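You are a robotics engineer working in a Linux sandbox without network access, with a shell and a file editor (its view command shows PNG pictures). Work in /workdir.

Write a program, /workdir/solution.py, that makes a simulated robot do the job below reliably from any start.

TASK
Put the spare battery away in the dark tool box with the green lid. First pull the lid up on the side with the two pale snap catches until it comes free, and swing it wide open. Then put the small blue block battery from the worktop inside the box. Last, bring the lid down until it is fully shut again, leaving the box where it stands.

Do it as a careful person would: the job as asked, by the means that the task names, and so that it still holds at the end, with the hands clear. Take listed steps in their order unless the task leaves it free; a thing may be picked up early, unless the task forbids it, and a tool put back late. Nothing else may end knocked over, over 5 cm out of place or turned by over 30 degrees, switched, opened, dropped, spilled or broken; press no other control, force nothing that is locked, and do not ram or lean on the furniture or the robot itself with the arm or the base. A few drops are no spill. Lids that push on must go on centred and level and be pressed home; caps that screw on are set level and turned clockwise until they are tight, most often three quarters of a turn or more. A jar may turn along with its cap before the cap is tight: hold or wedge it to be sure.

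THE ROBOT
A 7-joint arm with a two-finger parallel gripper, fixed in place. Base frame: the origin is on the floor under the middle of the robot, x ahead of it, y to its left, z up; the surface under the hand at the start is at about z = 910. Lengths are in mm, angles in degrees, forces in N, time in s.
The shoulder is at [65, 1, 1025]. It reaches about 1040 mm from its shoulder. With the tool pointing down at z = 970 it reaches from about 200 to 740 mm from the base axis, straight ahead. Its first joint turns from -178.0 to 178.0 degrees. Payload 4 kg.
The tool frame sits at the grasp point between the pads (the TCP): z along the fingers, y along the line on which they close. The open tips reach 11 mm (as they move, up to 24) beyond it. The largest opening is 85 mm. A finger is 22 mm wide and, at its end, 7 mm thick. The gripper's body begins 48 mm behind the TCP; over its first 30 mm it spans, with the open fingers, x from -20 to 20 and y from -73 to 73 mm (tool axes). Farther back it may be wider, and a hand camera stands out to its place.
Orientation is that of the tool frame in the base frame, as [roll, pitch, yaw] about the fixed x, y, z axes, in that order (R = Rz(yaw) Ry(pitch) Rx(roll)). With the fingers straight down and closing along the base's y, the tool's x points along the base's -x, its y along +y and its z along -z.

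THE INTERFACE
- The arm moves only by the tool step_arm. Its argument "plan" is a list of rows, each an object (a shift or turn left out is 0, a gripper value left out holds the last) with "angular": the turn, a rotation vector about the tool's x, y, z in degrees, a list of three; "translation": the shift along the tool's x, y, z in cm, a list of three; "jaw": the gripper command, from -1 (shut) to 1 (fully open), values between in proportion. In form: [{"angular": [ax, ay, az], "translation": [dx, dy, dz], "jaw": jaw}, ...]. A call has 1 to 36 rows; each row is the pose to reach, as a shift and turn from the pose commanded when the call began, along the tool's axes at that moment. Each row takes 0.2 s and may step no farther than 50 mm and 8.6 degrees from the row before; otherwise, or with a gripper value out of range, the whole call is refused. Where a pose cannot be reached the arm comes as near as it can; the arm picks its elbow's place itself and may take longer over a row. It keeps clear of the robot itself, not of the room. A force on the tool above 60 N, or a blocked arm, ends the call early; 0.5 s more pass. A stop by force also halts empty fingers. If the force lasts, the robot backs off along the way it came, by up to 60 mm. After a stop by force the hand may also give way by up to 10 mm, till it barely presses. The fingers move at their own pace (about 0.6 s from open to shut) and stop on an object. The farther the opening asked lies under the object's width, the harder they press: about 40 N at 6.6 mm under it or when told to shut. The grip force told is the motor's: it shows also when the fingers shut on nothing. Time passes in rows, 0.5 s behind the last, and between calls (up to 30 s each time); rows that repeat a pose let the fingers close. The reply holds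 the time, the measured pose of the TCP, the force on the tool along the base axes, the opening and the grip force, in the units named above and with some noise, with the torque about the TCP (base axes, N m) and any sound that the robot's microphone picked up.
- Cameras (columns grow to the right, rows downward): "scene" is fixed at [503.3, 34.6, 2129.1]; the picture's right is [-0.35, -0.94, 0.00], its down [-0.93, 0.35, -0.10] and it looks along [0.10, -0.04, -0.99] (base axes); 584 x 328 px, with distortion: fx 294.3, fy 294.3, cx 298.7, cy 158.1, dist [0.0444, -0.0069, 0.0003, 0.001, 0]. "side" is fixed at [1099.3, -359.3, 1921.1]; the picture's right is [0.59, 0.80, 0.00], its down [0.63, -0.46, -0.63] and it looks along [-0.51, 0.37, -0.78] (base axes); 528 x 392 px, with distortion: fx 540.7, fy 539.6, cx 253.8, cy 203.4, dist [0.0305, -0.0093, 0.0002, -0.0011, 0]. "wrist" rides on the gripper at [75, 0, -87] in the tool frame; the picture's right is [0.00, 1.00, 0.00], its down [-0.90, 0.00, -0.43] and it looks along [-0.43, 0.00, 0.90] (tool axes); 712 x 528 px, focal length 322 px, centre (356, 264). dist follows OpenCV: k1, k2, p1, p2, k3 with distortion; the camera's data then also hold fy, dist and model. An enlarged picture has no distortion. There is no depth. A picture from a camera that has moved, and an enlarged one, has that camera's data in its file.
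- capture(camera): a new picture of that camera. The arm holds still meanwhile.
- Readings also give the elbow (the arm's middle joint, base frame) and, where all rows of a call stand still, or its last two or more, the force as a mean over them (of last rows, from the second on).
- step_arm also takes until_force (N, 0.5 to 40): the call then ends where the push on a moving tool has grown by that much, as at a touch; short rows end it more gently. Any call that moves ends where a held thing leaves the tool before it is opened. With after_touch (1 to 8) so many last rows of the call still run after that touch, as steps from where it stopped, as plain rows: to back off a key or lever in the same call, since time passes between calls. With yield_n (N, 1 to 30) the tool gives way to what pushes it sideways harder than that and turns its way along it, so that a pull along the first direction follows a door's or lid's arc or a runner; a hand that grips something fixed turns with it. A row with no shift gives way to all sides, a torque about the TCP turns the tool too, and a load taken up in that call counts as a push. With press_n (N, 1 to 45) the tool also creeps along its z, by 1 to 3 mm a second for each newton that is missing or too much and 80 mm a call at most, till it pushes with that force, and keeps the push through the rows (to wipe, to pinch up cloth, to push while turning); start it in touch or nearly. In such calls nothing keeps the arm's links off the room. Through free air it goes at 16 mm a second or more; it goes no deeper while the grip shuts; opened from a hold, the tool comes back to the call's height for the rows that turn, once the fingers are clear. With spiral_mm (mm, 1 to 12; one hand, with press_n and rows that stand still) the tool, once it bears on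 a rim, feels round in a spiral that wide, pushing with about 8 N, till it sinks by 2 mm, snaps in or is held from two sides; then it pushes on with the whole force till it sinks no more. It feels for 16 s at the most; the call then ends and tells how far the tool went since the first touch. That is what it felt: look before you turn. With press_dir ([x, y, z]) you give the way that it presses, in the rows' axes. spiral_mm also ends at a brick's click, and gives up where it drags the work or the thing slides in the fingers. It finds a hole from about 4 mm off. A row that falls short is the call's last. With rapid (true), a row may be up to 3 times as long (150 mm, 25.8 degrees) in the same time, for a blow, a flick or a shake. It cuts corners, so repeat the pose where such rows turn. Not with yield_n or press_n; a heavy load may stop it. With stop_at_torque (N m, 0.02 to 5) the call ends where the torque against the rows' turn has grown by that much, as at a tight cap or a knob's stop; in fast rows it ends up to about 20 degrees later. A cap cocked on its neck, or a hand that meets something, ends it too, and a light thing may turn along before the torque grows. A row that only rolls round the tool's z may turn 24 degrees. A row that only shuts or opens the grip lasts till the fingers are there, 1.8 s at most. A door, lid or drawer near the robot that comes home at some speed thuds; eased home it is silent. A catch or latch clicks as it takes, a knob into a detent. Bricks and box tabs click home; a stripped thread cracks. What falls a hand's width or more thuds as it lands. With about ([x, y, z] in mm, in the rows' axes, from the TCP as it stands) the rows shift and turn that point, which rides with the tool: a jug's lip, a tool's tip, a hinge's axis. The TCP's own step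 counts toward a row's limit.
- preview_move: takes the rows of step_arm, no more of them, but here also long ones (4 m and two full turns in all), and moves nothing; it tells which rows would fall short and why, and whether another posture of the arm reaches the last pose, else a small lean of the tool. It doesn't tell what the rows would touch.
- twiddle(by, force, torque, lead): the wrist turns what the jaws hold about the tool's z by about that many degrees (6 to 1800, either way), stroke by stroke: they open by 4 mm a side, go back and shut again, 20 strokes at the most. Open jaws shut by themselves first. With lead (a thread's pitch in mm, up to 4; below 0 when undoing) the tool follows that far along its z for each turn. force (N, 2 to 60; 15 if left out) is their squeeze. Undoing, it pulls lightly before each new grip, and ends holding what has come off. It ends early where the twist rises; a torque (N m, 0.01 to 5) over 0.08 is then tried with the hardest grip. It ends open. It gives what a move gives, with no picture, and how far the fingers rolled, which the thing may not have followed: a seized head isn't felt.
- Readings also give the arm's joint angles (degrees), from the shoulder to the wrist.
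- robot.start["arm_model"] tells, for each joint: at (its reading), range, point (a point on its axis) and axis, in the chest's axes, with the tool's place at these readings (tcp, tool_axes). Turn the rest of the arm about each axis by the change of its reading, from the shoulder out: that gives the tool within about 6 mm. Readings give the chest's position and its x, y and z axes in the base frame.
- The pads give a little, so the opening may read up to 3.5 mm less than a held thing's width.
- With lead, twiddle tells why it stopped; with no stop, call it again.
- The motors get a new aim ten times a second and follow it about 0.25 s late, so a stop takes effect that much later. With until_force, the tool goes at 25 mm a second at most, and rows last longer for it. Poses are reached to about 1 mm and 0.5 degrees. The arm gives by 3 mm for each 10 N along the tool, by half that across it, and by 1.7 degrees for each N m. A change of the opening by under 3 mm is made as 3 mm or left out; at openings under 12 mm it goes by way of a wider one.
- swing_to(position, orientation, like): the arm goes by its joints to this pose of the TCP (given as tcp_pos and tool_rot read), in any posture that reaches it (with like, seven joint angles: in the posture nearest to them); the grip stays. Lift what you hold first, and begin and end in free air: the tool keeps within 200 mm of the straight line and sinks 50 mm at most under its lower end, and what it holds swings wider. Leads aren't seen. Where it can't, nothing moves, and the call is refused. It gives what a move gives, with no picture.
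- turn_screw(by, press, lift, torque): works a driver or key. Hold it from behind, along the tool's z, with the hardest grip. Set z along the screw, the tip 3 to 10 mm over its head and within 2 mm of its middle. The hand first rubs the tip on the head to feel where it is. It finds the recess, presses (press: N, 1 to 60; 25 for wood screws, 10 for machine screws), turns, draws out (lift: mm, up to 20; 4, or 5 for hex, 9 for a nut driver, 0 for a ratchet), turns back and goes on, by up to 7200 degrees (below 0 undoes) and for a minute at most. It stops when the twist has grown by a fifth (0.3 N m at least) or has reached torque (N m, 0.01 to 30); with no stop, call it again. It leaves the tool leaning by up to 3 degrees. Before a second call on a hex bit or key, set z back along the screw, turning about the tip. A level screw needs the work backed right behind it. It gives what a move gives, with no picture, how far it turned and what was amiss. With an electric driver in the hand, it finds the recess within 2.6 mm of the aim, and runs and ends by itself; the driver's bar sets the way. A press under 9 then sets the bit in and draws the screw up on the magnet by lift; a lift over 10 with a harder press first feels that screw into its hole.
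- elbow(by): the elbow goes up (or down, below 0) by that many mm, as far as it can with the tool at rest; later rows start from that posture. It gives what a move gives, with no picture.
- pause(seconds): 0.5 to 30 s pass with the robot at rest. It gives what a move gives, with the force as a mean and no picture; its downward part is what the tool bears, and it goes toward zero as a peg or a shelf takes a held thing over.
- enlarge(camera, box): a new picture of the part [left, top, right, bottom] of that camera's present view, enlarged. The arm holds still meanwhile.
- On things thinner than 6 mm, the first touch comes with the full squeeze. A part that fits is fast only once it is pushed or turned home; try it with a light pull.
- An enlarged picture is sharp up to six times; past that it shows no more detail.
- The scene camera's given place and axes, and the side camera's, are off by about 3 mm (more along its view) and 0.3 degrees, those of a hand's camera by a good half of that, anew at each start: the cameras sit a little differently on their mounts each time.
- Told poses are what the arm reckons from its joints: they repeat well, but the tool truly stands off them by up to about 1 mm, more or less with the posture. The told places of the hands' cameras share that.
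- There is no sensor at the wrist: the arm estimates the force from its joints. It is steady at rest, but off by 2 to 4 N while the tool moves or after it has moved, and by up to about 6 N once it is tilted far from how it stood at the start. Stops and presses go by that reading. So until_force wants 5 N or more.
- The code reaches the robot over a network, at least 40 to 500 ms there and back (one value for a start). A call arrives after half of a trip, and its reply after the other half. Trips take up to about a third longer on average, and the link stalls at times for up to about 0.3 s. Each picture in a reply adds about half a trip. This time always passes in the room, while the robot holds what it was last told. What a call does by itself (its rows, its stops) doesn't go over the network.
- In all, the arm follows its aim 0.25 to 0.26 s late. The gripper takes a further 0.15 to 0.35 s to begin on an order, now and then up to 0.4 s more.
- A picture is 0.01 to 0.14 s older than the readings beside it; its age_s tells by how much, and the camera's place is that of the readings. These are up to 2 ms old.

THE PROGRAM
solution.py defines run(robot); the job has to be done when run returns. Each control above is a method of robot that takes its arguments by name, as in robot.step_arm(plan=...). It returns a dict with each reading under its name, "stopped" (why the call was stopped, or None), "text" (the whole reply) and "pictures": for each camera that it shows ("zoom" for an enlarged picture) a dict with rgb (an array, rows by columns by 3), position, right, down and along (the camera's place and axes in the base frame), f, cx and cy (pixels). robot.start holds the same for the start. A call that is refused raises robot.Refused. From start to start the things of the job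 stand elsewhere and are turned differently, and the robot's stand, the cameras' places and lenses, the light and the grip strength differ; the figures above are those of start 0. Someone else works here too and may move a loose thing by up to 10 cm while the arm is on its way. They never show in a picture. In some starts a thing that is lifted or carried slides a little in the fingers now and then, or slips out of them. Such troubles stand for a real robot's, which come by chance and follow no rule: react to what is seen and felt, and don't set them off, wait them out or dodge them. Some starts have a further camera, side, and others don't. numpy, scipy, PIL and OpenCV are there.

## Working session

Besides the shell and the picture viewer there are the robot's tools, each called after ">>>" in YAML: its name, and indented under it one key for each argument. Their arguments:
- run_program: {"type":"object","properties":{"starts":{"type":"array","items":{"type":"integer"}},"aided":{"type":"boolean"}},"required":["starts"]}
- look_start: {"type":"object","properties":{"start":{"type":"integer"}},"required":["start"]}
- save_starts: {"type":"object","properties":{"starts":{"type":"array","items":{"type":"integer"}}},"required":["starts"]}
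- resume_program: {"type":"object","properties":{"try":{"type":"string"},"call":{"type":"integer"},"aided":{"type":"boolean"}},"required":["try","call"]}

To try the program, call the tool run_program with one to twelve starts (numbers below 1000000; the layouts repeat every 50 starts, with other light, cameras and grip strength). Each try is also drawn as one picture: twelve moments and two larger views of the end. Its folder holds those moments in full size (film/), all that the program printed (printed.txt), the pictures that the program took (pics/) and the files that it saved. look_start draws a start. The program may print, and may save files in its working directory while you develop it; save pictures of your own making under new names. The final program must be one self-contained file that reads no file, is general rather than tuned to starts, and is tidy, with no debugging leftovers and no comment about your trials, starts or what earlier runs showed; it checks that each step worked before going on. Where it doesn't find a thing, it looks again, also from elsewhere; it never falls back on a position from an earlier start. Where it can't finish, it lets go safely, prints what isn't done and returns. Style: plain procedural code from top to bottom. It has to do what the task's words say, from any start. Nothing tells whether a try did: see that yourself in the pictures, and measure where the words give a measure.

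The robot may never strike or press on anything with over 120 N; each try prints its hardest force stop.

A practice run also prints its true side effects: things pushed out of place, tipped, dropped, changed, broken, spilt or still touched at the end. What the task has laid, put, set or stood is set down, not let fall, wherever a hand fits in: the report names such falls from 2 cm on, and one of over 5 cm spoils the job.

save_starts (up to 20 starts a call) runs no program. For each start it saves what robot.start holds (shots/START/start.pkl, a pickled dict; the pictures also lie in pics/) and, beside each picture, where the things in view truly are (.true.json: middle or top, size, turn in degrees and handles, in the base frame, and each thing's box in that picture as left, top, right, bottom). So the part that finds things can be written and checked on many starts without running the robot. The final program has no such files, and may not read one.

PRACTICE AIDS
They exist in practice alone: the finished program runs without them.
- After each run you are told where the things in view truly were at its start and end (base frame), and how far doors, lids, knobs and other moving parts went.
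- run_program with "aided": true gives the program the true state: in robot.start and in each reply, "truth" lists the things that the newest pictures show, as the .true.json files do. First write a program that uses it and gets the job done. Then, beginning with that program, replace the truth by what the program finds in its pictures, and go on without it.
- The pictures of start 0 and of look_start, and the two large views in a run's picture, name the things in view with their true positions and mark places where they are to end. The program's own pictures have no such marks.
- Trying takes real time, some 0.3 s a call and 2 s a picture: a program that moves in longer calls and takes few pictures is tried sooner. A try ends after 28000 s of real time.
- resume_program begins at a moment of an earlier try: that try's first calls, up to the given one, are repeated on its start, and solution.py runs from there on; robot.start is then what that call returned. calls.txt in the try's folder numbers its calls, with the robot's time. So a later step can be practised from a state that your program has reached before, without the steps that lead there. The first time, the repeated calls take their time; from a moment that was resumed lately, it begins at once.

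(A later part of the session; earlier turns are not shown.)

View /workdir/runs/084_start490/film.png

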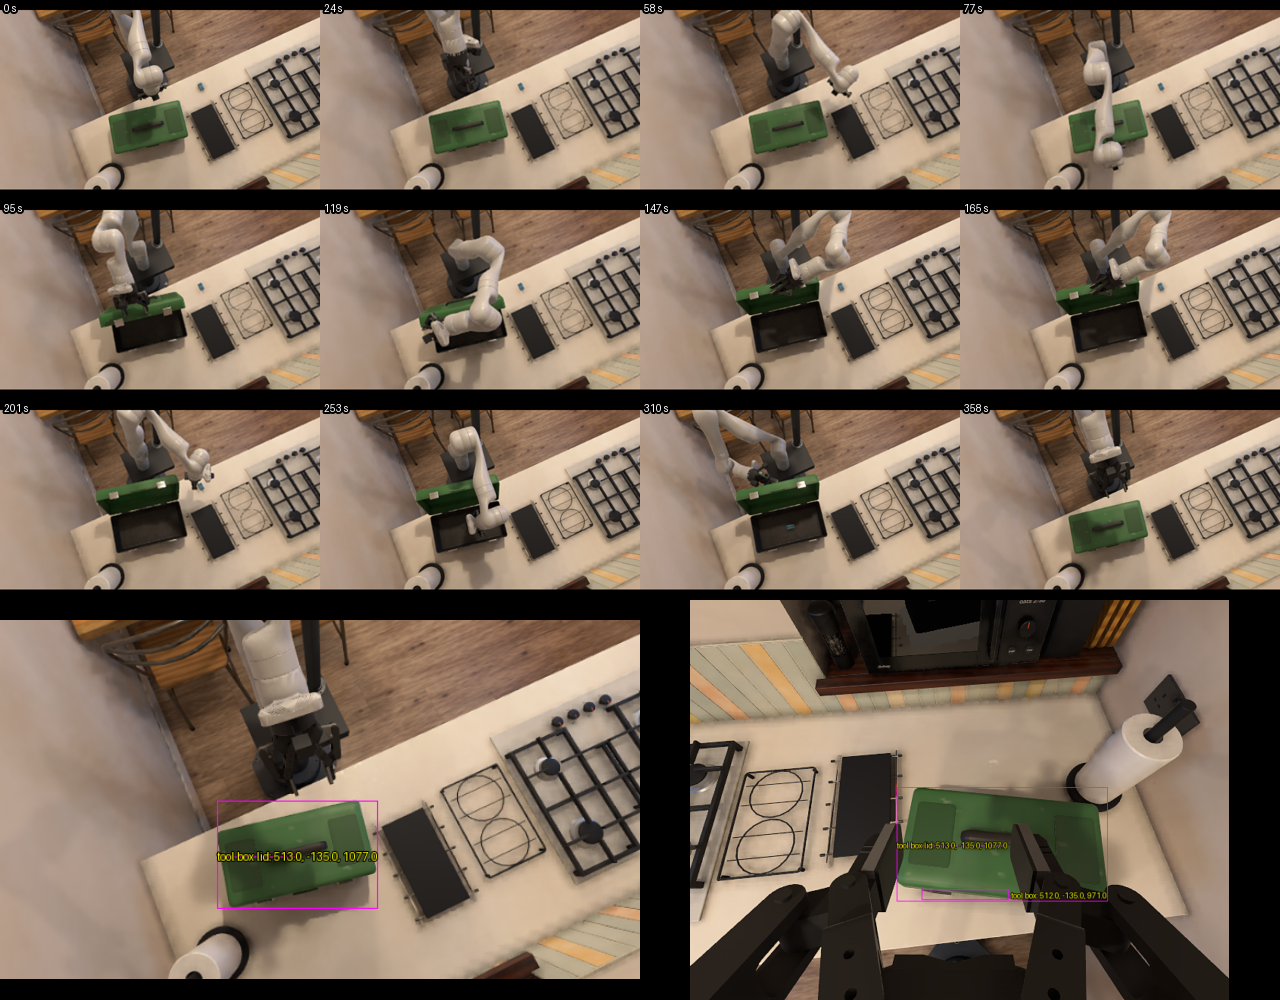

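```bash
cd /workdir && grep -n "carrying handle" -B14 -A6 solution.py | head -90; wc -l solution.py; ls runs/084_start490/film; cut -c1-110 runs/084_start490/calls.txt | head -90
```

```text
823-            "on lip": True, "width": width, "open": width + 15 / np.cos(np.radians(dip)),
824-            "shut": width + 4 if caged else 0, "cost": cost}
825-
826-
827-def span_grip(tilt, flip):
828-    """The lip's two ends between the pads, the tool coming from above and tilted away from the lid's wall."""
829-    tilted = turn(X, -tilt)
830-    axes = tilted @ tool_axes(-Z, flip * X)
831-    tips = np.array([0, FACE, LIP_Z - 9 + tilt / 5]) + tilted @ (0, 11, 0)
832-    return {"pose": (tips - tip_reach(2 * LIP_HALF) * axes[:, 2], axes), "out": 10 * Y + 22 * tilted[:, 2],
833-            "on lip": True, "width": 2 * LIP_HALF, "open": 85, "shut": 0, "cost": 20}
834-
835-
836-def handle_grip(lean, tilt, flip):
837:    """The carrying handle between the pads, the tool leaning along it and tilted round it."""
838-    tilted = turn(X, tilt)
839-    axes = tilted @ turn(Y, -lean) @ tool_axes(-Z, flip * Y)
840-    lowest = 11 * abs(axes[2, 0]) + (HANDLE_WIDTH / 2 + 16) * abs(axes[2, 1])
841-    tips = HANDLE + (LID_TOP + 3 + lowest - HANDLE[2]) / tilted[2, 2] * tilted[:, 2]
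842-    return {"pose": (tips - tip_reach(HANDLE_WIDTH) * axes[:, 2], axes), "out": 35 * tilted[:, 2], "on lip": False,
843-            "width": HANDLE_WIDTH, "open": HANDLE_WIDTH + 18, "shut": 0,
--
1154-        box[:2] -= min(3 + job["misses"], 6) * lid_frame(box, start)[1][:2, 1]
1155-    aim = grip_pose(box, grip, start)
1156-    move(job, [aim], 3, until_force=14)
1157-    held = np.linalg.norm(job["pose"][0] - aim[0]) < 6 and -4 < set_opening(job, grip["shut"]) - grip["width"] < 7
1158-    job["click"], job["fits"] = False, []
1159-    swung = held and follow_lid(job, grip, start, end)
1160-    if held and not swung and job["width"] > grip["width"] - 4:
1161-        follow_lid(job, grip, hand_angle(job, grip), start)
1162-    seated = swung and (end != SHUT or job["click"] or press_home(job, grip))
1163-    angle = hand_angle(job, grip)
1164-    set_opening(job, grip["open"])
1165-    move(job, [grip_pose(box, grip, angle, 1)], 4)
1166-    box[3] = max(angle, 0)
1167-    if swung and not grip["on lip"]:
1168:        print("The lip could not be used, so the lid was moved by its carrying handle.")
1169-    return swung and (seated or job["click"])
1170-
1171-
1172-def plan_lid(job, end):
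1173-    """One grip for the whole way if there is a good one, else one as far as the angle at which the lid stands."""
1174-    start, middle = job["box"][3], job["balance"]
1362 solution.py
00_0s.png
01_24s.png
02_58s.png
03_77s.png
04_95s.png
05_119s.png
06_147s.png
07_165s.png
08_201s.png
09_253s.png
10_310s.png
11_358s.png
1 2.1 s step_arm
2 7.4 s swing_to
3 12.7 s swing_to
4 14.0 s pause
5 14.4 s capture
6 16.0 s pause
7 16.3 s capture
8 20.7 s swing_to
9 24.4 s swing_to
10 28.1 s swing_to
11 29.5 s pause
12 29.9 s capture
13 31.6 s pause
14 31.9 s capture
15 34.4 s swing_to
16 36.6 s swing_to
17 38.7 s swing_to
18 40.0 s pause
19 40.4 s capture
20 57.6 s step_arm
21 61.6 s swing_to
22 63.7 s swing_to
23 66.0 s swing_to
24 68.2 s swing_to
25 69.6 s pause
26 70.0 s capture
27 72.8 s step_arm
28 74.9 s step_arm
29 77.0 s step_arm
30 81.9 s step_arm
31 84.3 s step_arm
32 86.2 s step_arm
33 88.5 s step_arm
34 89.8 s pause
35 90.2 s capture
36 93.4 s swing_to
37 95.3 s swing_to
38 97.7 s swing_to
39 100.0 s swing_to
40 101.4 s pause
41 101.8 s capture
42 106.8 s step_arm
43 110.8 s swing_to
44 112.5 s swing_to
45 114.1 s swing_to
46 115.8 s swing_to
47 117.2 s step_arm
48 118.9 s step_arm
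49 120.8 s step_arm
50 122.2 s step_arm
51 123.9 s step_arm
52 125.9 s step_arm
53 127.4 s elbow
54 128.9 s step_arm
55 130.2 s pause
56 130.6 s capture
57 132.8 s step_arm
58 134.7 s step_arm
59 136.8 s step_arm
60 139.3 s step_arm
61 141.8 s step_arm
62 143.6 s step_arm
63 145.5 s step_arm
64 146.9 s pause
65 147.2 s capture
66 149.2 s pause
67 149.5 s capture
68 151.3 s pause
69 151.7 s capture
70 153.6 s pause
71 154.0 s capture
72 155.7 s pause
73 156.1 s capture
74 158.1 s pause
75 158.4 s capture
76 160.2 s pause
77 160.6 s capture
78 162.5 s pause
79 162.9 s capture
80 164.7 s pause
81 165.0 s capture
82 166.7 s pause
83 167.2 s capture
84 171.8 s step_arm
85 173.3 s step_arm
86 174.8 s step_arm
87 176.2 s step_arm
88 177.7 s step_arm
89 179.2 s step_arm
90 181.4 s swing_to
```

```bash
cd /workdir && python3 -c "
from PIL import Image
import glob
fs=['03_77s','04_95s','05_119s','10_310s']
ims=[Image.open('runs/084_start490/film/%s.png'%f).convert('RGB') for f in fs]
print([i.size for i in ims])
w,h=ims[0].size
crop=lambda i:i.crop((int(w*.2),int(h*.1),int(w*.75),int(h*.98))).resize((704,634),Image.LANCZOS)
o=Image.new('RGB',(1408,1268))
for k,i in enumerate(ims): o.paste(crop(i),((k%2)*704,(k//2)*634))
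o.save('/tmp/f490.png')
"; ls runs/084_start490/pics | head -40; sed -n 1140,1260p solution.py
```

```text
[(640, 400), (640, 400), (640, 400), (640, 400)]
000_scene.json
000_scene.png
000_side.json
000_side.png
000_wrist.json
000_wrist.png
007_wrist.json
007_wrist.png
009_scene.json
009_scene.png
016_wrist.json
016_wrist.png
018_scene.json
018_scene.png
024_wrist.json
024_wrist.png
034_scene.json
034_scene.png
046_scene.json
046_scene.png
054_wrist.json
054_wrist.png
073_scene.json
073_scene.png
084_scene.json
084_scene.png
086_wrist.json
086_wrist.png
088_scene.json
088_scene.png
090_wrist.json
090_wrist.png
092_scene.json
092_scene.png
094_wrist.json
094_wrist.png
096_scene.json
096_scene.png
098_wrist.json
098_wrist.png
    move(job, [grip_pose(job["box"], grip, 5 * SHUT)], 2, until_force=14)
    lowest = job["reply"]["tcp_pos"][2]
    move(job, [level], 3)
    return lowest < level[0][2] + 0.5


def swing_lid(job, grip, joints, end):
    """Grips the lid, takes it to the angle and lets it go; tells whether the hand felt nothing amiss."""
    box, start = job["box"], job["box"][3]
    set_opening(job, grip["open"])
    if not travel(job, joints) or moved_box(snapshot(job, "scene"), box) is not None:
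        return False
    if grip["on lip"]:
        # The lip is shallow: aim a little past it, so that the fingers come right up to the lid's wall.
        box[:2] -= min(3 + job["misses"], 6) * lid_frame(box, start)[1][:2, 1]
    aim = grip_pose(box, grip, start)
    move(job, [aim], 3, until_force=14)
    held = np.linalg.norm(job["pose"][0] - aim[0]) < 6 and -4 < set_opening(job, grip["shut"]) - grip["width"] < 7
    job["click"], job["fits"] = False, []
    swung = held and follow_lid(job, grip, start, end)
    if held and not swung and job["width"] > grip["width"] - 4:
        follow_lid(job, grip, hand_angle(job, grip), start)
    seated = swung and (end != SHUT or job["click"] or press_home(job, grip))
    angle = hand_angle(job, grip)
    set_opening(job, grip["open"])
    move(job, [grip_pose(box, grip, angle, 1)], 4)
    box[3] = max(angle, 0)
    if swung and not grip["on lip"]:
        print("The lip could not be used, so the lid was moved by its carrying handle.")
    return swung and (seated or job["click"])


def plan_lid(job, end):
    """One grip for the whole way if there is a good one, else one as far as the angle at which the lid stands."""
    start, middle = job["box"][3], job["balance"]
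    whole = plan_swing(job, start, end)
    if not (whole and whole[0] >= 5) and min(start, end) + 10 < middle < max(start, end) - 10:
        first, second = plan_swing(job, start, middle), plan_swing(job, middle, end)
        if first and second and (not whole or min(first[0], second[0]) > whole[0] + 3):
            return first[1], first[2], middle
    return whole and (whole[1], whole[2], end)


def lid_is_open(job):
    return job["box"][3] > widest_angle(job) - 7


def note_miss(job, grip):
    """Makes a grip that did not work, and less so its like, a poorer choice for the next attempt."""
    print("An attempt to move the lid did not work.")
    job["misses"] += 1
    for other in job["grips"]:
        other["cost"] += 4 * (other is grip) + 5 * (other["on lip"] == grip["on lip"])


def work_lid(job, shut):
    """Opens the lid wide or shuts it, and goes on until a look confirms it."""
    for _ in range(8):
        plan = plan_lid(job, SHUT if shut else widest_angle(job) - 2)
        reached = plan[2] if plan and swing_lid(job, *plan) else None
        if not check_box(job):
            break
        if (reached == SHUT and job["box"][3] == 0) if shut else lid_is_open(job):
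            return True
        if plan and abs(job["box"][3] - plan[2]) > 15:
            note_miss(job, plan[0])
        if reached is None:
            look_at_box(job, 0)
        elif reached == job["balance"]:
            job["balance"] -= np.clip((job["box"][3] - reached) / 10, -2, 2)
    return False


# ---------------------------------------------------------------- the battery

def lift_inward(job, above):
    """Lifts the load just over the trivets and takes it in from the worktop's edge, or else to the pose above."""
    (place, axes), shape, best = job["pose"], moving_shape(job), (-np.inf, [above])
    slanting = max(90 - worktop_margin(job, place), 0)
    for bearing, stretch in itertools.product(range(-120, 121, 30), (0, 35, 70, 105)):
        way = place + 44 * Z + np.linspace(0, stretch, 8)[:, None] * heading(bearing)
        knee = way[0] + min(stretch, slanting) * heading(bearing)
        score = min(worktop_margin(job, way[-1]), 130) - stretch / 5
        if score <= best[0]:
            continue
        joints, reached = inverse(job["arm"], (way, axes), np.tile(job["joints"], (8, 1)), 8)
        rising = np.linspace(place, knee, 6)[1:, None] + shape @ axes.T
        if (reached.all() and posture_gap(job, joints, shape)[0].min() > 12
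                and box_gap(job["box"], job["box"][3], rising).min() > 6):
            best = score, [(knee, axes), (way[-1], axes)]
    move(job, best[1], 8)


def pick_up(job, battery, grasp, joints):
    """Takes the battery and lifts it, after a last look to see that it still lies as it did."""
    set_opening(job, grasp["open"])
    if not travel(job, joints):
        return False
    picture = snapshot(job)
    place, seen = spot_battery(job, picture)[0], see_battery(job, picture) or battery
    if (place is None or np.linalg.norm((place - battery["foot"])[:2]) > 20
            or seen["size"][2] != battery["size"][2] or seen["foot"][2] != battery["foot"][2]
            or abs((seen["yaw"] - battery["yaw"] + 90) % 180 - 90) > 12):
        return False
    above, near, aim = (battery_pose(seen["foot"] + grasp["shift"], grasp["height"], grasp["width"],
                                     grasp["bearing"], grasp["pitch"], back) for back in (80, 35, 0))
    if move(job, [above, near], 15):
        move(job, [aim], 3, until_force=10)
    if np.linalg.norm(job["pose"][0] - aim[0]) > 8:
        fingers = finger_points(grasp["open"])
        job["stops"].append(job["pose"][0] + fingers[fingers[:, 2] > fingers[:, 2].max() - 5] @ aim[1].T)
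    elif -4.5 < set_opening(job, 0) - grasp["width"] < 5:
        job["load"] = (battery_corners(seen) - aim[0]) @ aim[1]
        lift_inward(job, above)
    else:
        set_opening(job, grasp["open"])
    if job["load"] is None and job["pose"][0][2] < near[0][2]:
        move(job, [near], 8)
    return job["load"] is not None
```

View /tmp/f490.png

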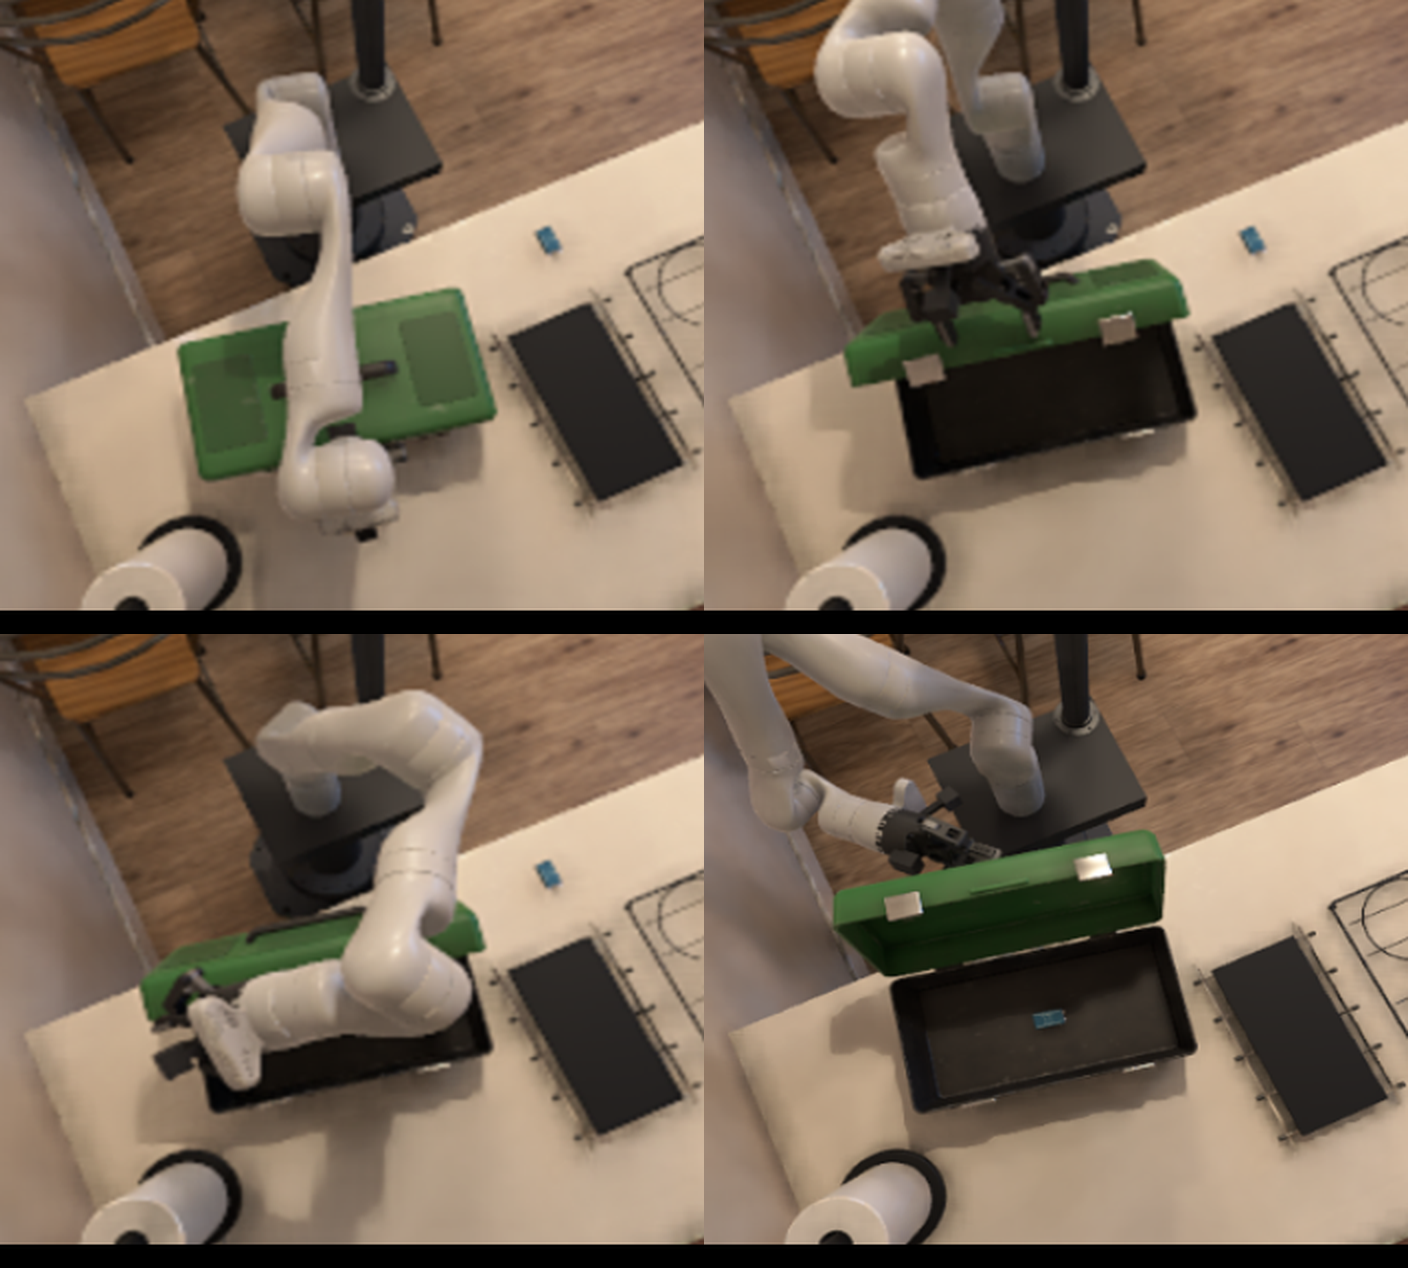

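>>> run_program:
  starts: [500,501,502,503,504,505,506,507,508,509]
  aided: false

```text
start 500: the program ran to its end; ended at 248 s after 135 calls; force stops 0; side effects: none; picture: runs/085_start500/film.png
truly, at the start (base frame, mm): tool box lid middle [784.0, -91.0, 1077.0], turned to -0.0 degrees (shut 0.0, open 105.0); new battery middle [487.0, 197.0, 918.0], turned 100.0 degrees; tool box middle [784.0, -90.0, 971.0], turned -13.0 degrees; roasting trivet middle [695.0, 200.0, 922.0], turned -90.0 degrees
truly, at the end (base frame, mm): tool box lid middle [779.0, -89.0, 1077.0], turned to -0.0 degrees (shut 0.0, open 105.0); new battery middle [704.0, -72.0, 922.0], turned 167.0 degrees; tool box middle [780.0, -88.0, 971.0], turned -12.0 degrees
truly, parts that move: tool box lid turns from 0 (shut) to 105 (open) degrees: -0 at the start, -0 to 105 on the way, -0 at the end; microwave door turns from 0 (shut) to 95 (open) degrees: 0 at the start, 0 to 0 on the way, 0 at the end; microwave time dial turns from 0 (shut) to 300 (open) degrees: 0 at the start, 0 to 0 on the way, 0 at the end; back side wall socket switch turns from 0 (shut) to 16 (open) degrees: 16 at the start, 16 to 16 on the way, 16 at the end; microwave start button slides from 0 (shut) to 2 (open) mm: -0 at the start, -0 to -0 on the way, -0 at the end; pepper mill head turns from 0 (shut) to 360 (open) degrees: -0 at the start, -0 to -0 on the way, -0 at the end
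Done: the battery is in the tool box and the lid is shut.

start 501: the program ran to its end; ended at 210 s after 119 calls; force stops 0; side effects: none; picture: runs/085_start501/film.png
truly, at the start (base frame, mm): tool box lid middle [780.0, -87.0, 1077.0], turned to -0.0 degrees (shut 0.0, open 105.0); new battery middle [477.0, 250.0, 918.0], turned -133.0 degrees; tool box middle [780.0, -86.0, 971.0], turned 16.0 degrees
truly, at the end (base frame, mm): tool box lid middle [779.0, -85.0, 1077.0], turned to -0.0 degrees (shut 0.0, open 105.0); new battery middle [705.0, -105.0, 922.0], turned -164.0 degrees; tool box middle [779.0, -84.0, 971.0], turned 16.0 degrees
truly, parts that move: tool box lid turns from 0 (shut) to 105 (open) degrees: -0 at the start, -0 to 105 on the way, -0 at the end; microwave door turns from 0 (shut) to 95 (open) degrees: 0 at the start, 0 to 0 on the way, 0 at the end; microwave time dial turns from 0 (shut) to 300 (open) degrees: 0 at the start, 0 to 0 on the way, 0 at the end; front side wall socket switch turns from 0 (shut) to 16 (open) degrees: 16 at the start, 16 to 16 on the way, 16 at the end; back side wall socket switch turns from 0 (shut) to 16 (open) degrees: 16 at the start, 16 to 16 on the way, 16 at the end; microwave stop button slides from 0 (shut) to 2 (open) mm: -0 at the start, -0 to -0 on the way, -0 at the end; microwave start button slides from 0 (shut) to 2 (open) mm: -0 at the start, -0 to -0 on the way, -0 at the end; cutlery drawer slides from 0 (shut) to 430 (open) mm: 0 at the start, 0 to 0 on the way, 0 at the end
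Done: the battery is in the tool box and the lid is shut.

start 502: the program ran to its end; ended at 283 s after 133 calls; force stops 0; side effects: none; picture: runs/085_start502/film.png
truly, at the start (base frame, mm): tool box lid middle [680.0, -107.0, 1077.0], turned to -0.0 degrees (shut 0.0, open 105.0); new battery middle [571.0, 108.0, 918.0], turned 63.0 degrees; tool box middle [680.0, -106.0, 971.0], turned 5.0 degrees; utensil drawer middle [565.0, -246.0, 800.0], slid to 0.0 (shut 0.0, open 430.0)
truly, at the end (base frame, mm): tool box lid middle [682.0, -104.0, 1077.0], turned to -0.0 degrees (shut 0.0, open 105.0); new battery middle [700.0, -115.0, 922.0], turned 80.0 degrees; tool box middle [682.0, -103.0, 971.0], turned 5.0 degrees
truly, parts that move: tool box lid turns from 0 (shut) to 105 (open) degrees: -0 at the start, -0 to 105 on the way, -0 at the end; utensil drawer slides from 0 (shut) to 430 (open) mm: 0 at the start, 0 to 0 on the way, 0 at the end; microwave door turns from 0 (shut) to 95 (open) degrees: 0 at the start, 0 to 0 on the way, 0 at the end; microwave time dial turns from 0 (shut) to 300 (open) degrees: 0 at the start, 0 to 0 on the way, 0 at the end; microwave start button slides from 0 (shut) to 2 (open) mm: -0 at the start, -0 to -0 on the way, -0 at the end; back side wall socket switch turns from 0 (shut) to 16 (open) degrees: 16 at the start, 16 to 16 on the way, 16 at the end; front side wall socket switch turns from 0 (shut) to 16 (open) degrees: 16 at the start, 16 to 16 on the way, 16 at the end; pepper mill head turns from 0 (shut) to 360 (open) degrees: -0 at the start, -0 to -0 on the way, -0 at the end
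Done: the battery is in the tool box and the lid is shut.

start 503: the program ran to its end; ended at 230 s after 123 calls; force stops 0; side effects: none; picture: runs/085_start503/film.png
truly, at the start (base frame, mm): tool box lid middle [586.0, -69.0, 1077.0], turned to -0.0 degrees (shut 0.0, open 105.0); new battery middle [547.0, 258.0, 918.0], turned 148.0 degrees; tool box middle [585.0, -70.0, 971.0], turned 135.0 degrees
truly, at the end (base frame, mm): tool box lid middle [588.0, -67.0, 1077.0], turned to -0.0 degrees (shut 0.0, open 105.0); new battery middle [525.0, -3.0, 922.0], turned 135.0 degrees; tool box middle [587.0, -68.0, 971.0], turned 135.0 degrees
truly, parts that move: tool box lid turns from 0 (shut) to 105 (open) degrees: -0 at the start, -0 to 105 on the way, -0 at the end; cutlery drawer slides from 0 (shut) to 430 (open) mm: 0 at the start, 0 to 0 on the way, 0 at the end; plate drawer slides from 0 (shut) to 430 (open) mm: 0 at the start, 0 to 0 on the way, 0 at the end
Done: the battery is in the tool box and the lid is shut.

start 504: the program ran to its end; ended at 311 s after 156 calls; force stops 0; side effects: none; picture: runs/085_start504/film.png
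truly, at the start (base frame, mm): tool box lid middle [499.0, -240.0, 1077.0], turned to -0.0 degrees (shut 0.0, open 105.0); new battery middle [431.0, 21.0, 918.0], turned 143.0 degrees; tool box middle [500.0, -240.0, 971.0], turned -100.0 degrees
truly, at the end (base frame, mm): tool box lid middle [501.0, -240.0, 1077.0], turned to -0.0 degrees (shut 0.0, open 105.0); new battery middle [518.0, -239.0, 922.0], turned 110.0 degrees; tool box middle [502.0, -240.0, 971.0], turned -100.0 degrees
truly, parts that move: tool box lid turns from 0 (shut) to 105 (open) degrees: -0 at the start, -0 to 105 on the way, -0 at the end; cutlery drawer slides from 0 (shut) to 430 (open) mm: 0 at the start, 0 to 0 on the way, 0 at the end; utensil drawer slides from 0 (shut) to 430 (open) mm: 0 at the start, 0 to 0 on the way, 0 at the end; front side wall socket switch turns from 0 (shut) to 16 (open) degrees: 16 at the start, 16 to 16 on the way, 16 at the end; back side wall socket switch turns from 0 (shut) to 16 (open) degrees: 16 at the start, 16 to 16 on the way, 16 at the end; microwave time dial turns from 0 (shut) to 300 (open) degrees: 0 at the start, 0 to 0 on the way, 0 at the end; microwave stop button slides from 0 (shut) to 2 (open) mm: -0 at the start, -0 to -0 on the way, -0 at the end; microwave start button slides from 0 (shut) to 2 (open) mm: -0 at the start, -0 to -0 on the way, -0 at the end
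Done: the battery is in the tool box and the lid is shut.

start 505: the program ran to its end; ended at 245 s after 124 calls; force stops 0; side effects: none; picture: runs/085_start505/film.png
truly, at the start (base frame, mm): tool box lid middle [751.0, -144.0, 1077.0], turned to -0.0 degrees (shut 0.0, open 105.0); new battery middle [456.0, 178.0, 918.0], turned 175.0 degrees; tool box middle [751.0, -143.0, 971.0], turned -27.0 degrees
truly, at the end (base frame, mm): tool box lid middle [751.0, -143.0, 1077.0], turned to -0.0 degrees (shut 0.0, open 105.0); new battery middle [682.0, -106.0, 922.0], turned 153.0 degrees; tool box middle [751.0, -142.0, 971.0], turned -27.0 degrees
truly, parts that move: tool box lid turns from 0 (shut) to 105 (open) degrees: -0 at the start, -0 to 105 on the way, -0 at the end; cutlery drawer slides from 0 (shut) to 430 (open) mm: 0 at the start, 0 to 0 on the way, 0 at the end; microwave door turns from 0 (shut) to 95 (open) degrees: 0 at the start, 0 to 0 on the way, 0 at the end; microwave time dial turns from 0 (shut) to 300 (open) degrees: 0 at the start, 0 to 0 on the way, 0 at the end; microwave stop button slides from 0 (shut) to 2 (open) mm: -0 at the start, -0 to -0 on the way, -0 at the end; microwave start button slides from 0 (shut) to 2 (open) mm: -0 at the start, -0 to -0 on the way, -0 at the end
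Done: the battery is in the tool box and the lid is shut.

start 506: the program ran to its end; ended at 217 s after 115 calls; force stops 0; side effects: none; picture: runs/085_start506/film.png
truly, at the start (base frame, mm): tool box lid middle [796.0, -157.0, 1077.0], turned to -0.0 degrees (shut 0.0, open 105.0); new battery middle [528.0, -120.0, 918.0], turned 27.0 degrees; tool box middle [796.0, -158.0, 971.0], turned 152.0 degrees; roasting trivet middle [745.0, 150.0, 922.0], turned -90.0 degrees; utensil drawer middle [615.0, -346.0, 800.0], slid to 0.0 (shut 0.0, open 430.0)
truly, at the end (base frame, mm): tool box lid middle [797.0, -157.0, 1077.0], turned to -0.0 degrees (shut 0.0, open 105.0); new battery middle [786.0, -152.0, 922.0], turned -28.0 degrees; tool box middle [796.0, -158.0, 971.0], turned 152.0 degrees
truly, parts that move: tool box lid turns from 0 (shut) to 105 (open) degrees: -0 at the start, -0 to 105 on the way, -0 at the end; utensil drawer slides from 0 (shut) to 430 (open) mm: 0 at the start, 0 to 0 on the way, 0 at the end; front side wall socket switch turns from 0 (shut) to 16 (open) degrees: 16 at the start, 16 to 16 on the way, 16 at the end; back side wall socket switch turns from 0 (shut) to 16 (open) degrees: 16 at the start, 16 to 16 on the way, 16 at the end; microwave time dial turns from 0 (shut) to 300 (open) degrees: 0 at the start, 0 to 0 on the way, 0 at the end; microwave stop button slides from 0 (shut) to 2 (open) mm: -0 at the start, -0 to -0 on the way, -0 at the end; microwave door turns from 0 (shut) to 95 (open) degrees: 0 at the start, 0 to 0 on the way, 0 at the end; microwave start button slides from 0 (shut) to 2 (open) mm: -0 at the start, -0 to -0 on the way, -0 at the end
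Done: the battery is in the tool box and the lid is shut.

start 507: the program ran to its end; ended at 331 s after 177 calls; force stops 0; side effects: none; picture: runs/085_start507/film.png
truly, at the start (base frame, mm): tool box lid middle [824.0, -145.0, 1077.0], turned to -0.0 degrees (shut 0.0, open 105.0); new battery middle [450.0, -15.0, 918.0], turned -69.0 degrees; tool box middle [824.0, -146.0, 971.0], turned -167.0 degrees
truly, at the end (base frame, mm): tool box lid middle [825.0, -148.0, 1077.0], turned to -0.0 degrees (shut 0.0, open 105.0); new battery middle [782.0, -160.0, 922.0], turned -167.0 degrees; tool box middle [825.0, -149.0, 971.0], turned -167.0 degrees
truly, parts that move: tool box lid turns from 0 (shut) to 105 (open) degrees: -0 at the start, -0 to 105 on the way, -0 at the end; utensil drawer slides from 0 (shut) to 430 (open) mm: 0 at the start, 0 to 0 on the way, 0 at the end; microwave door turns from 0 (shut) to 95 (open) degrees: 0 at the start, 0 to 0 on the way, 0 at the end; microwave stop button slides from 0 (shut) to 2 (open) mm: -0 at the start, -0 to -0 on the way, -0 at the end; cutlery drawer slides from 0 (shut) to 430 (open) mm: 0 at the start, 0 to 0 on the way, 0 at the end; microwave time dial turns from 0 (shut) to 300 (open) degrees: 0 at the start, 0 to 0 on the way, 0 at the end; microwave start button slides from 0 (shut) to 2 (open) mm: -0 at the start, -0 to -0 on the way, -0 at the end; front side wall socket switch turns from 0 (shut) to 16 (open) degrees: 16 at the start, 16 to 16 on the way, 16 at the end
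Done: the battery is in the tool box and the lid is shut.

start 508: the program ran to its end; ended at 228 s after 125 calls; force stops 0; side effects: battery on the floor; picture: runs/085_start508/film.png
truly, at the start (base frame, mm): tool box lid middle [659.0, -226.0, 1077.0], turned to -0.0 degrees (shut 0.0, open 105.0); new battery middle [631.0, 35.0, 918.0], turned -57.0 degrees; tool box middle [659.0, -225.0, 971.0], turned -12.0 degrees; roasting trivet middle [795.0, 200.0, 922.0], turned -90.0 degrees; cutlery drawer middle [665.0, 279.0, 800.0], slid to 0.0 (shut 0.0, open 430.0)
truly, at the end (base frame, mm): tool box lid middle [694.0, -54.0, 1127.0], turned to 105.0 degrees (shut 0.0, open 105.0); new battery middle [342.0, 125.0, 13.0], turned 11.0 degrees; tool box middle [659.0, -225.0, 971.0], turned -12.0 degrees
truly, parts that move: tool box lid turns from 0 (shut) to 105 (open) degrees: -0 at the start, -0 to 105 on the way, 105 at the end; cutlery drawer slides from 0 (shut) to 430 (open) mm: 0 at the start, 0 to 0 on the way, 0 at the end; front side wall socket switch turns from 0 (shut) to 16 (open) degrees: 16 at the start, 16 to 16 on the way, 16 at the end; back side wall socket switch turns from 0 (shut) to 16 (open) degrees: 16 at the start, 16 to 16 on the way, 16 at the end; microwave door turns from 0 (shut) to 95 (open) degrees: 0 at the start, 0 to 0 on the way, 0 at the end; microwave time dial turns from 0 (shut) to 300 (open) degrees: 0 at the start, 0 to 0 on the way, 0 at the end
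The battery slipped out of the fingers.
Not done: the battery was not found, and the lid is not shut.

start 509: the program ran to its end; ended at 283 s after 150 calls; force stops 0; side effects: none; picture: runs/085_start509/film.png
truly, at the start (base frame, mm): tool box lid middle [668.0, -154.0, 1077.0], turned to -0.0 degrees (shut 0.0, open 105.0); new battery middle [443.0, 176.0, 918.0], turned -54.0 degrees; tool box middle [668.0, -155.0, 971.0], turned -154.0 degrees
truly, at the end (base frame, mm): tool box lid middle [669.0, -156.0, 1077.0], turned to -0.0 degrees (shut 0.0, open 105.0); new battery middle [637.0, -171.0, 922.0], turned -154.0 degrees; tool box middle [669.0, -157.0, 971.0], turned -154.0 degrees
truly, parts that move: tool box lid turns from 0 (shut) to 105 (open) degrees: -0 at the start, -0 to 105 on the way, -0 at the end; microwave door turns from 0 (shut) to 95 (open) degrees: 0 at the start, 0 to 0 on the way, 0 at the end; microwave time dial turns from 0 (shut) to 300 (open) degrees: 0 at the start, 0 to 0 on the way, 0 at the end; microwave stop button slides from 0 (shut) to 2 (open) mm: -0 at the start, -0 to -0 on the way, -0 at the end; front side wall socket switch turns from 0 (shut) to 16 (open) degrees: 16 at the start, 16 to 16 on the way, 16 at the end; back side wall socket switch turns from 0 (shut) to 16 (open) degrees: 16 at the start, 16 to 16 on the way, 16 at the end; microwave start button slides from 0 (shut) to 2 (open) mm: -0 at the start, -0 to -0 on the way, -0 at the end
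Done: the battery is in the tool box and the lid is shut.
```

View /workdir/runs/085_start508/film.png

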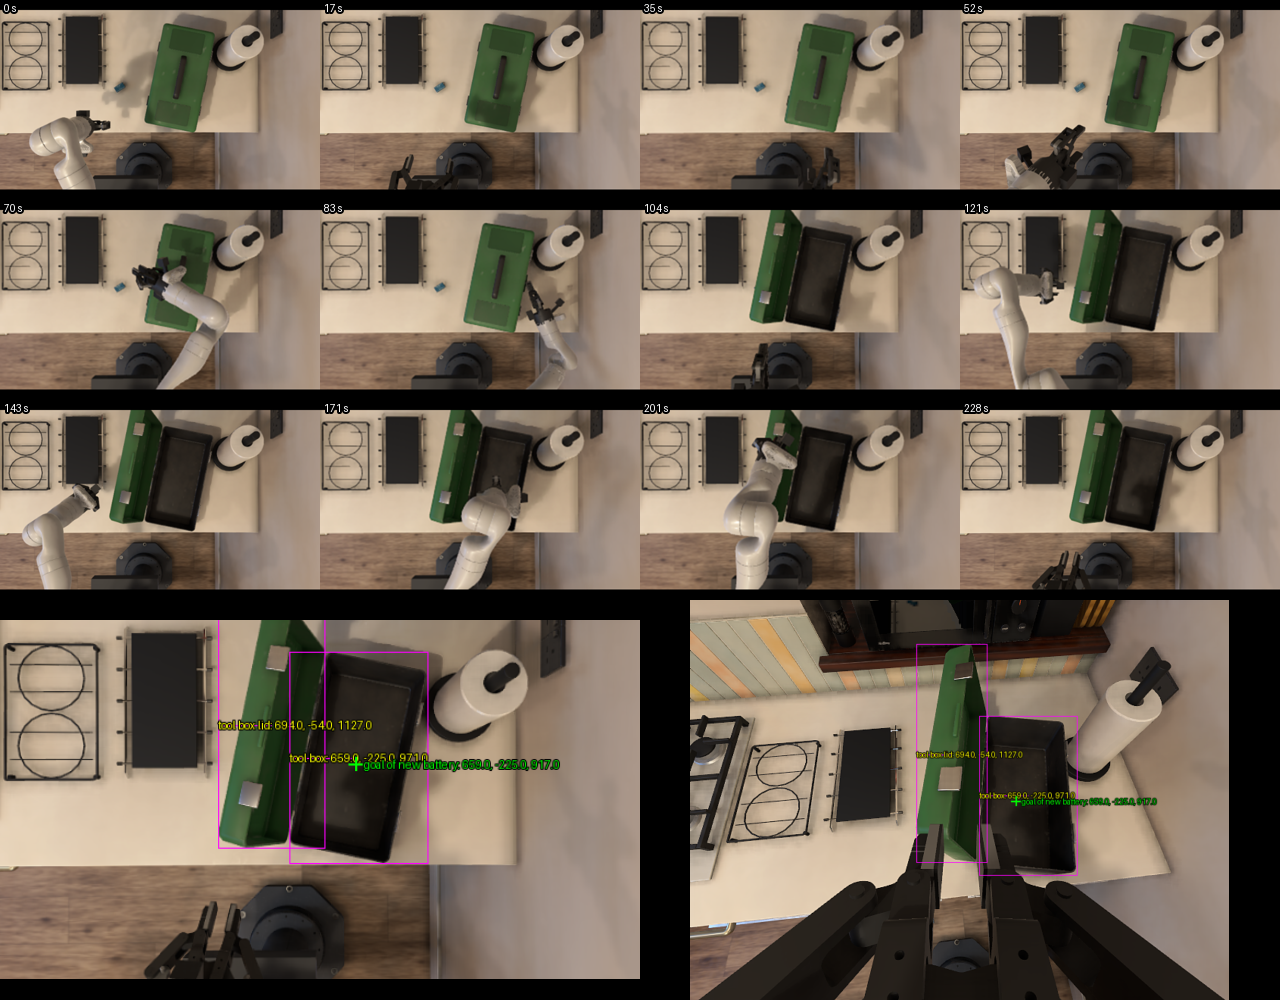

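```bash
cd /workdir; sed -n 45,125p runs/085_start508/calls.txt | tr '\n' ';'; echo; ls runs/085_start508/pics | grep png | tr '\n' ' '; sed -n 1260,1362p solution.py
```

```text
45 95.7 s step_arm;46 97.0 s pause;47 97.2 s capture;48 99.6 s swing_to;49 101.7 s swing_to;50 103.7 s swing_to;51 105.0 s pause;52 105.3 s capture;53 106.8 s pause;54 107.2 s capture;55 110.3 s swing_to;56 112.1 s swing_to;57 113.5 s swing_to;58 115.0 s swing_to;59 116.3 s pause;60 116.6 s capture;61 121.2 s step_arm;62 123.4 s swing_to;63 125.3 s swing_to;64 126.5 s pause;65 126.8 s capture;66 128.8 s step_arm;67 131.9 s step_arm;68 133.8 s step_arm;69 136.9 s step_arm;70 141.1 s swing_to;71 142.4 s pause;72 142.6 s capture;73 145.3 s swing_to;74 146.6 s pause;75 146.9 s capture;76 149.4 s swing_to;77 151.6 s swing_to;78 152.8 s pause;79 153.1 s capture;80 155.2 s swing_to;81 157.0 s swing_to;82 158.3 s pause;83 158.5 s capture;84 160.7 s swing_to;85 162.3 s swing_to;86 163.6 s pause;87 163.9 s capture;88 167.1 s swing_to;89 169.2 s swing_to;90 171.4 s swing_to;91 173.5 s swing_to;92 174.8 s pause;93 175.0 s capture;94 179.3 s swing_to;95 180.5 s pause;96 180.8 s capture;97 184.7 s swing_to;98 186.4 s swing_to;99 187.8 s swing_to;100 189.3 s swing_to;101 190.6 s pause;102 190.8 s capture;103 193.8 s swing_to;104 195.8 s swing_to;105 197.1 s pause;106 197.4 s capture;107 200.9 s swing_to;108 202.8 s swing_to;109 204.9 s swing_to;110 206.2 s pause;111 206.6 s capture;112 208.9 s swing_to;113 210.3 s pause;114 210.6 s capture;115 213.4 s swing_to;116 214.9 s swing_to;117 216.5 s swing_to;118 218.3 s swing_to;119 219.6 s pause;120 219.9 s capture;121 221.8 s step_arm;122 222.8 s step_arm;123 225.1 s swing_to;124 226.6 s swing_to;125 228.0 s swing_to;
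000_scene.png 000_side.png 000_wrist.png 008_wrist.png 010_scene.png 015_wrist.png 022_wrist.png 030_wrist.png 032_scene.png 038_wrist.png 049_scene.png 061_scene.png 067_wrist.png 069_scene.png 076_wrist.png 082_wrist.png 091_scene.png 094_wrist.png 099_wrist.png 103_wrist.png 108_wrist.png 115_wrist.png 119_wrist.png 126_wrist.png 130_wrist.png 136_wrist.png 139_wrist.png 146_wrist.png 
def lower_and_release(job, grasp, pose):
    """Lowers the battery till it is felt to rest at about this pose and lets it go; tells whether it did."""
    above, (place, axes) = job["pose"], pose
    move(job, [(place - 22 * axes[:, 2], axes)], 12)
    for _ in range(3):
        if job["load"] is not None and (place - job["pose"][0]) @ axes[:, 2] > 10:
            move(job, [(place + 6 * axes[:, 2], axes)], 2, until_force=8)
    laid, job["load"] = job["load"] is not None, None
    set_opening(job, grasp["open"])
    move(job, [above], 10)
    return laid


def carry_battery(job, battery, plan, spots):
    """Takes the battery to the best of the spots, or else puts it back; tells whether it was set down."""
    _, grasp, joints, foreseen = plan
    pick_up(job, battery, grasp, joints)
    for places in (spots, spots, np.array([[*battery["foot"], 0]])):
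        onward = job["load"] is not None and (plan_setting_down(job, grasp, places) or foreseen)
        if onward and travel(job, onward[3]):
            job["battery"] = onward[1]
            return lower_and_release(job, grasp, onward[2][-1])
    return False


def stow_battery(job):
    """Opens the lid and lays the battery in the box. Gives what is not done, if anything."""
    laid, shifts = False, 0
    for attempts_left in range(14, -1, -1):
        battery, picture = find_battery(job)
        if battery is None:
            # If it was let go at rest in the box and shows nowhere else, the box hides it.
            return None if laid and in_box(job["box"], job["battery"]) else "the battery was not found"
        inside = in_box(job["box"], battery["foot"])
        if (inside and laid) or not attempts_left:
            break
        opened = job if lid_is_open(job) else dict(job, box=np.append(job["box"][:3], widest_angle(job)))
        spots = box_spots(opened)
        if spots is None:
            return "the arm cannot reach into the open box"
        plan = plan_picking(opened, battery, picture, spots) or plan_picking(opened, battery, picture, spots)
        if not plan and (inside or shifts == 5):
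            break
        if not plan:
            # With the lid open the battery cannot be taken from where it lies, so it first goes to a free place.
            if job["box"][3] > 0 and not work_lid(job, shut=True):
                return "the lid could not be taken out of the way of the battery"
            spots, shifts = free_spots(job, battery), shifts + 1
            plan = plan_picking(job, battery, picture, spots)
        elif not lid_is_open(job):
            if not work_lid(job, shut=False):
                return "the lid could not be opened"
            continue
        laid = plan and carry_battery(job, battery, plan, spots)
        if job["load"] is not None:
            return "the battery could not be brought to the box"
        if laid and job["battery"][2] > BOX_FLOOR and in_box(job["box"], job["battery"]):
            print("The arm does not reach the box's floor, so the battery was let go a little above it.")
    return None if inside else "the battery is not in the box"


def let_go(job):
    """Puts down what the hand still holds, straight below, and draws the hand back."""
    above = job["pose"]
    if job["load"] is not None:
        move(job, [(above[0] * (1, 1, 0) + WORKTOP * Z, above[1])], 4, until_force=8)
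        job["load"] = None
    set_opening(job, min(job["width"] + 18, 85))
    move(job, [above], 10)
    travel(job, SURVEY)


def do_job(job):
    """Does the steps in their order. Gives what is not done, if anything."""
    place, axes = job["pose"]
    move(job, [(place + 60 * Z, turn(Y, -8) @ axes), (place + 170 * Z, turn(Y, -35) @ axes)], 30)
    if not survey(job):
        return "the tool box was not found"
    if not find_catches(job):
        return "the side with the catches was not found"
    found = job["box"].copy()
    undone = stow_battery(job)
    if undone:
        return undone + (", and the lid is not shut" if job["box"][3] > 0 else "")
    if not work_lid(job, shut=True):
        return "the battery is in the box, but the lid is not shut"
    if np.linalg.norm((job["box"] - found)[:2]) > 50 or abs(job["box"][2] - found[2]) > 30:
        return "the battery is in and the lid is shut, but the box no longer stands where it was found"
    return None


def run(robot):
    job = {"robot": robot, "arm": read_arm(robot.start), "dice": np.random.default_rng(0), "grips": lid_grips(),
           "roll": None, "box": None, "fits": [], "battery": None, "load": None, "click": False,
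           "battery height": BATTERY[2], "balance": BALANCE, "misses": 0, "stops": []}
    note(job, robot.start)
    try:
        undone = do_job(job)
    except robot.Refused as refusal:
        undone = f"the robot refused a move ({refusal})"
    let_go(job)
    print(f"Not done: {undone}." if undone else "Done: the battery is in the tool box and the lid is shut.")
```

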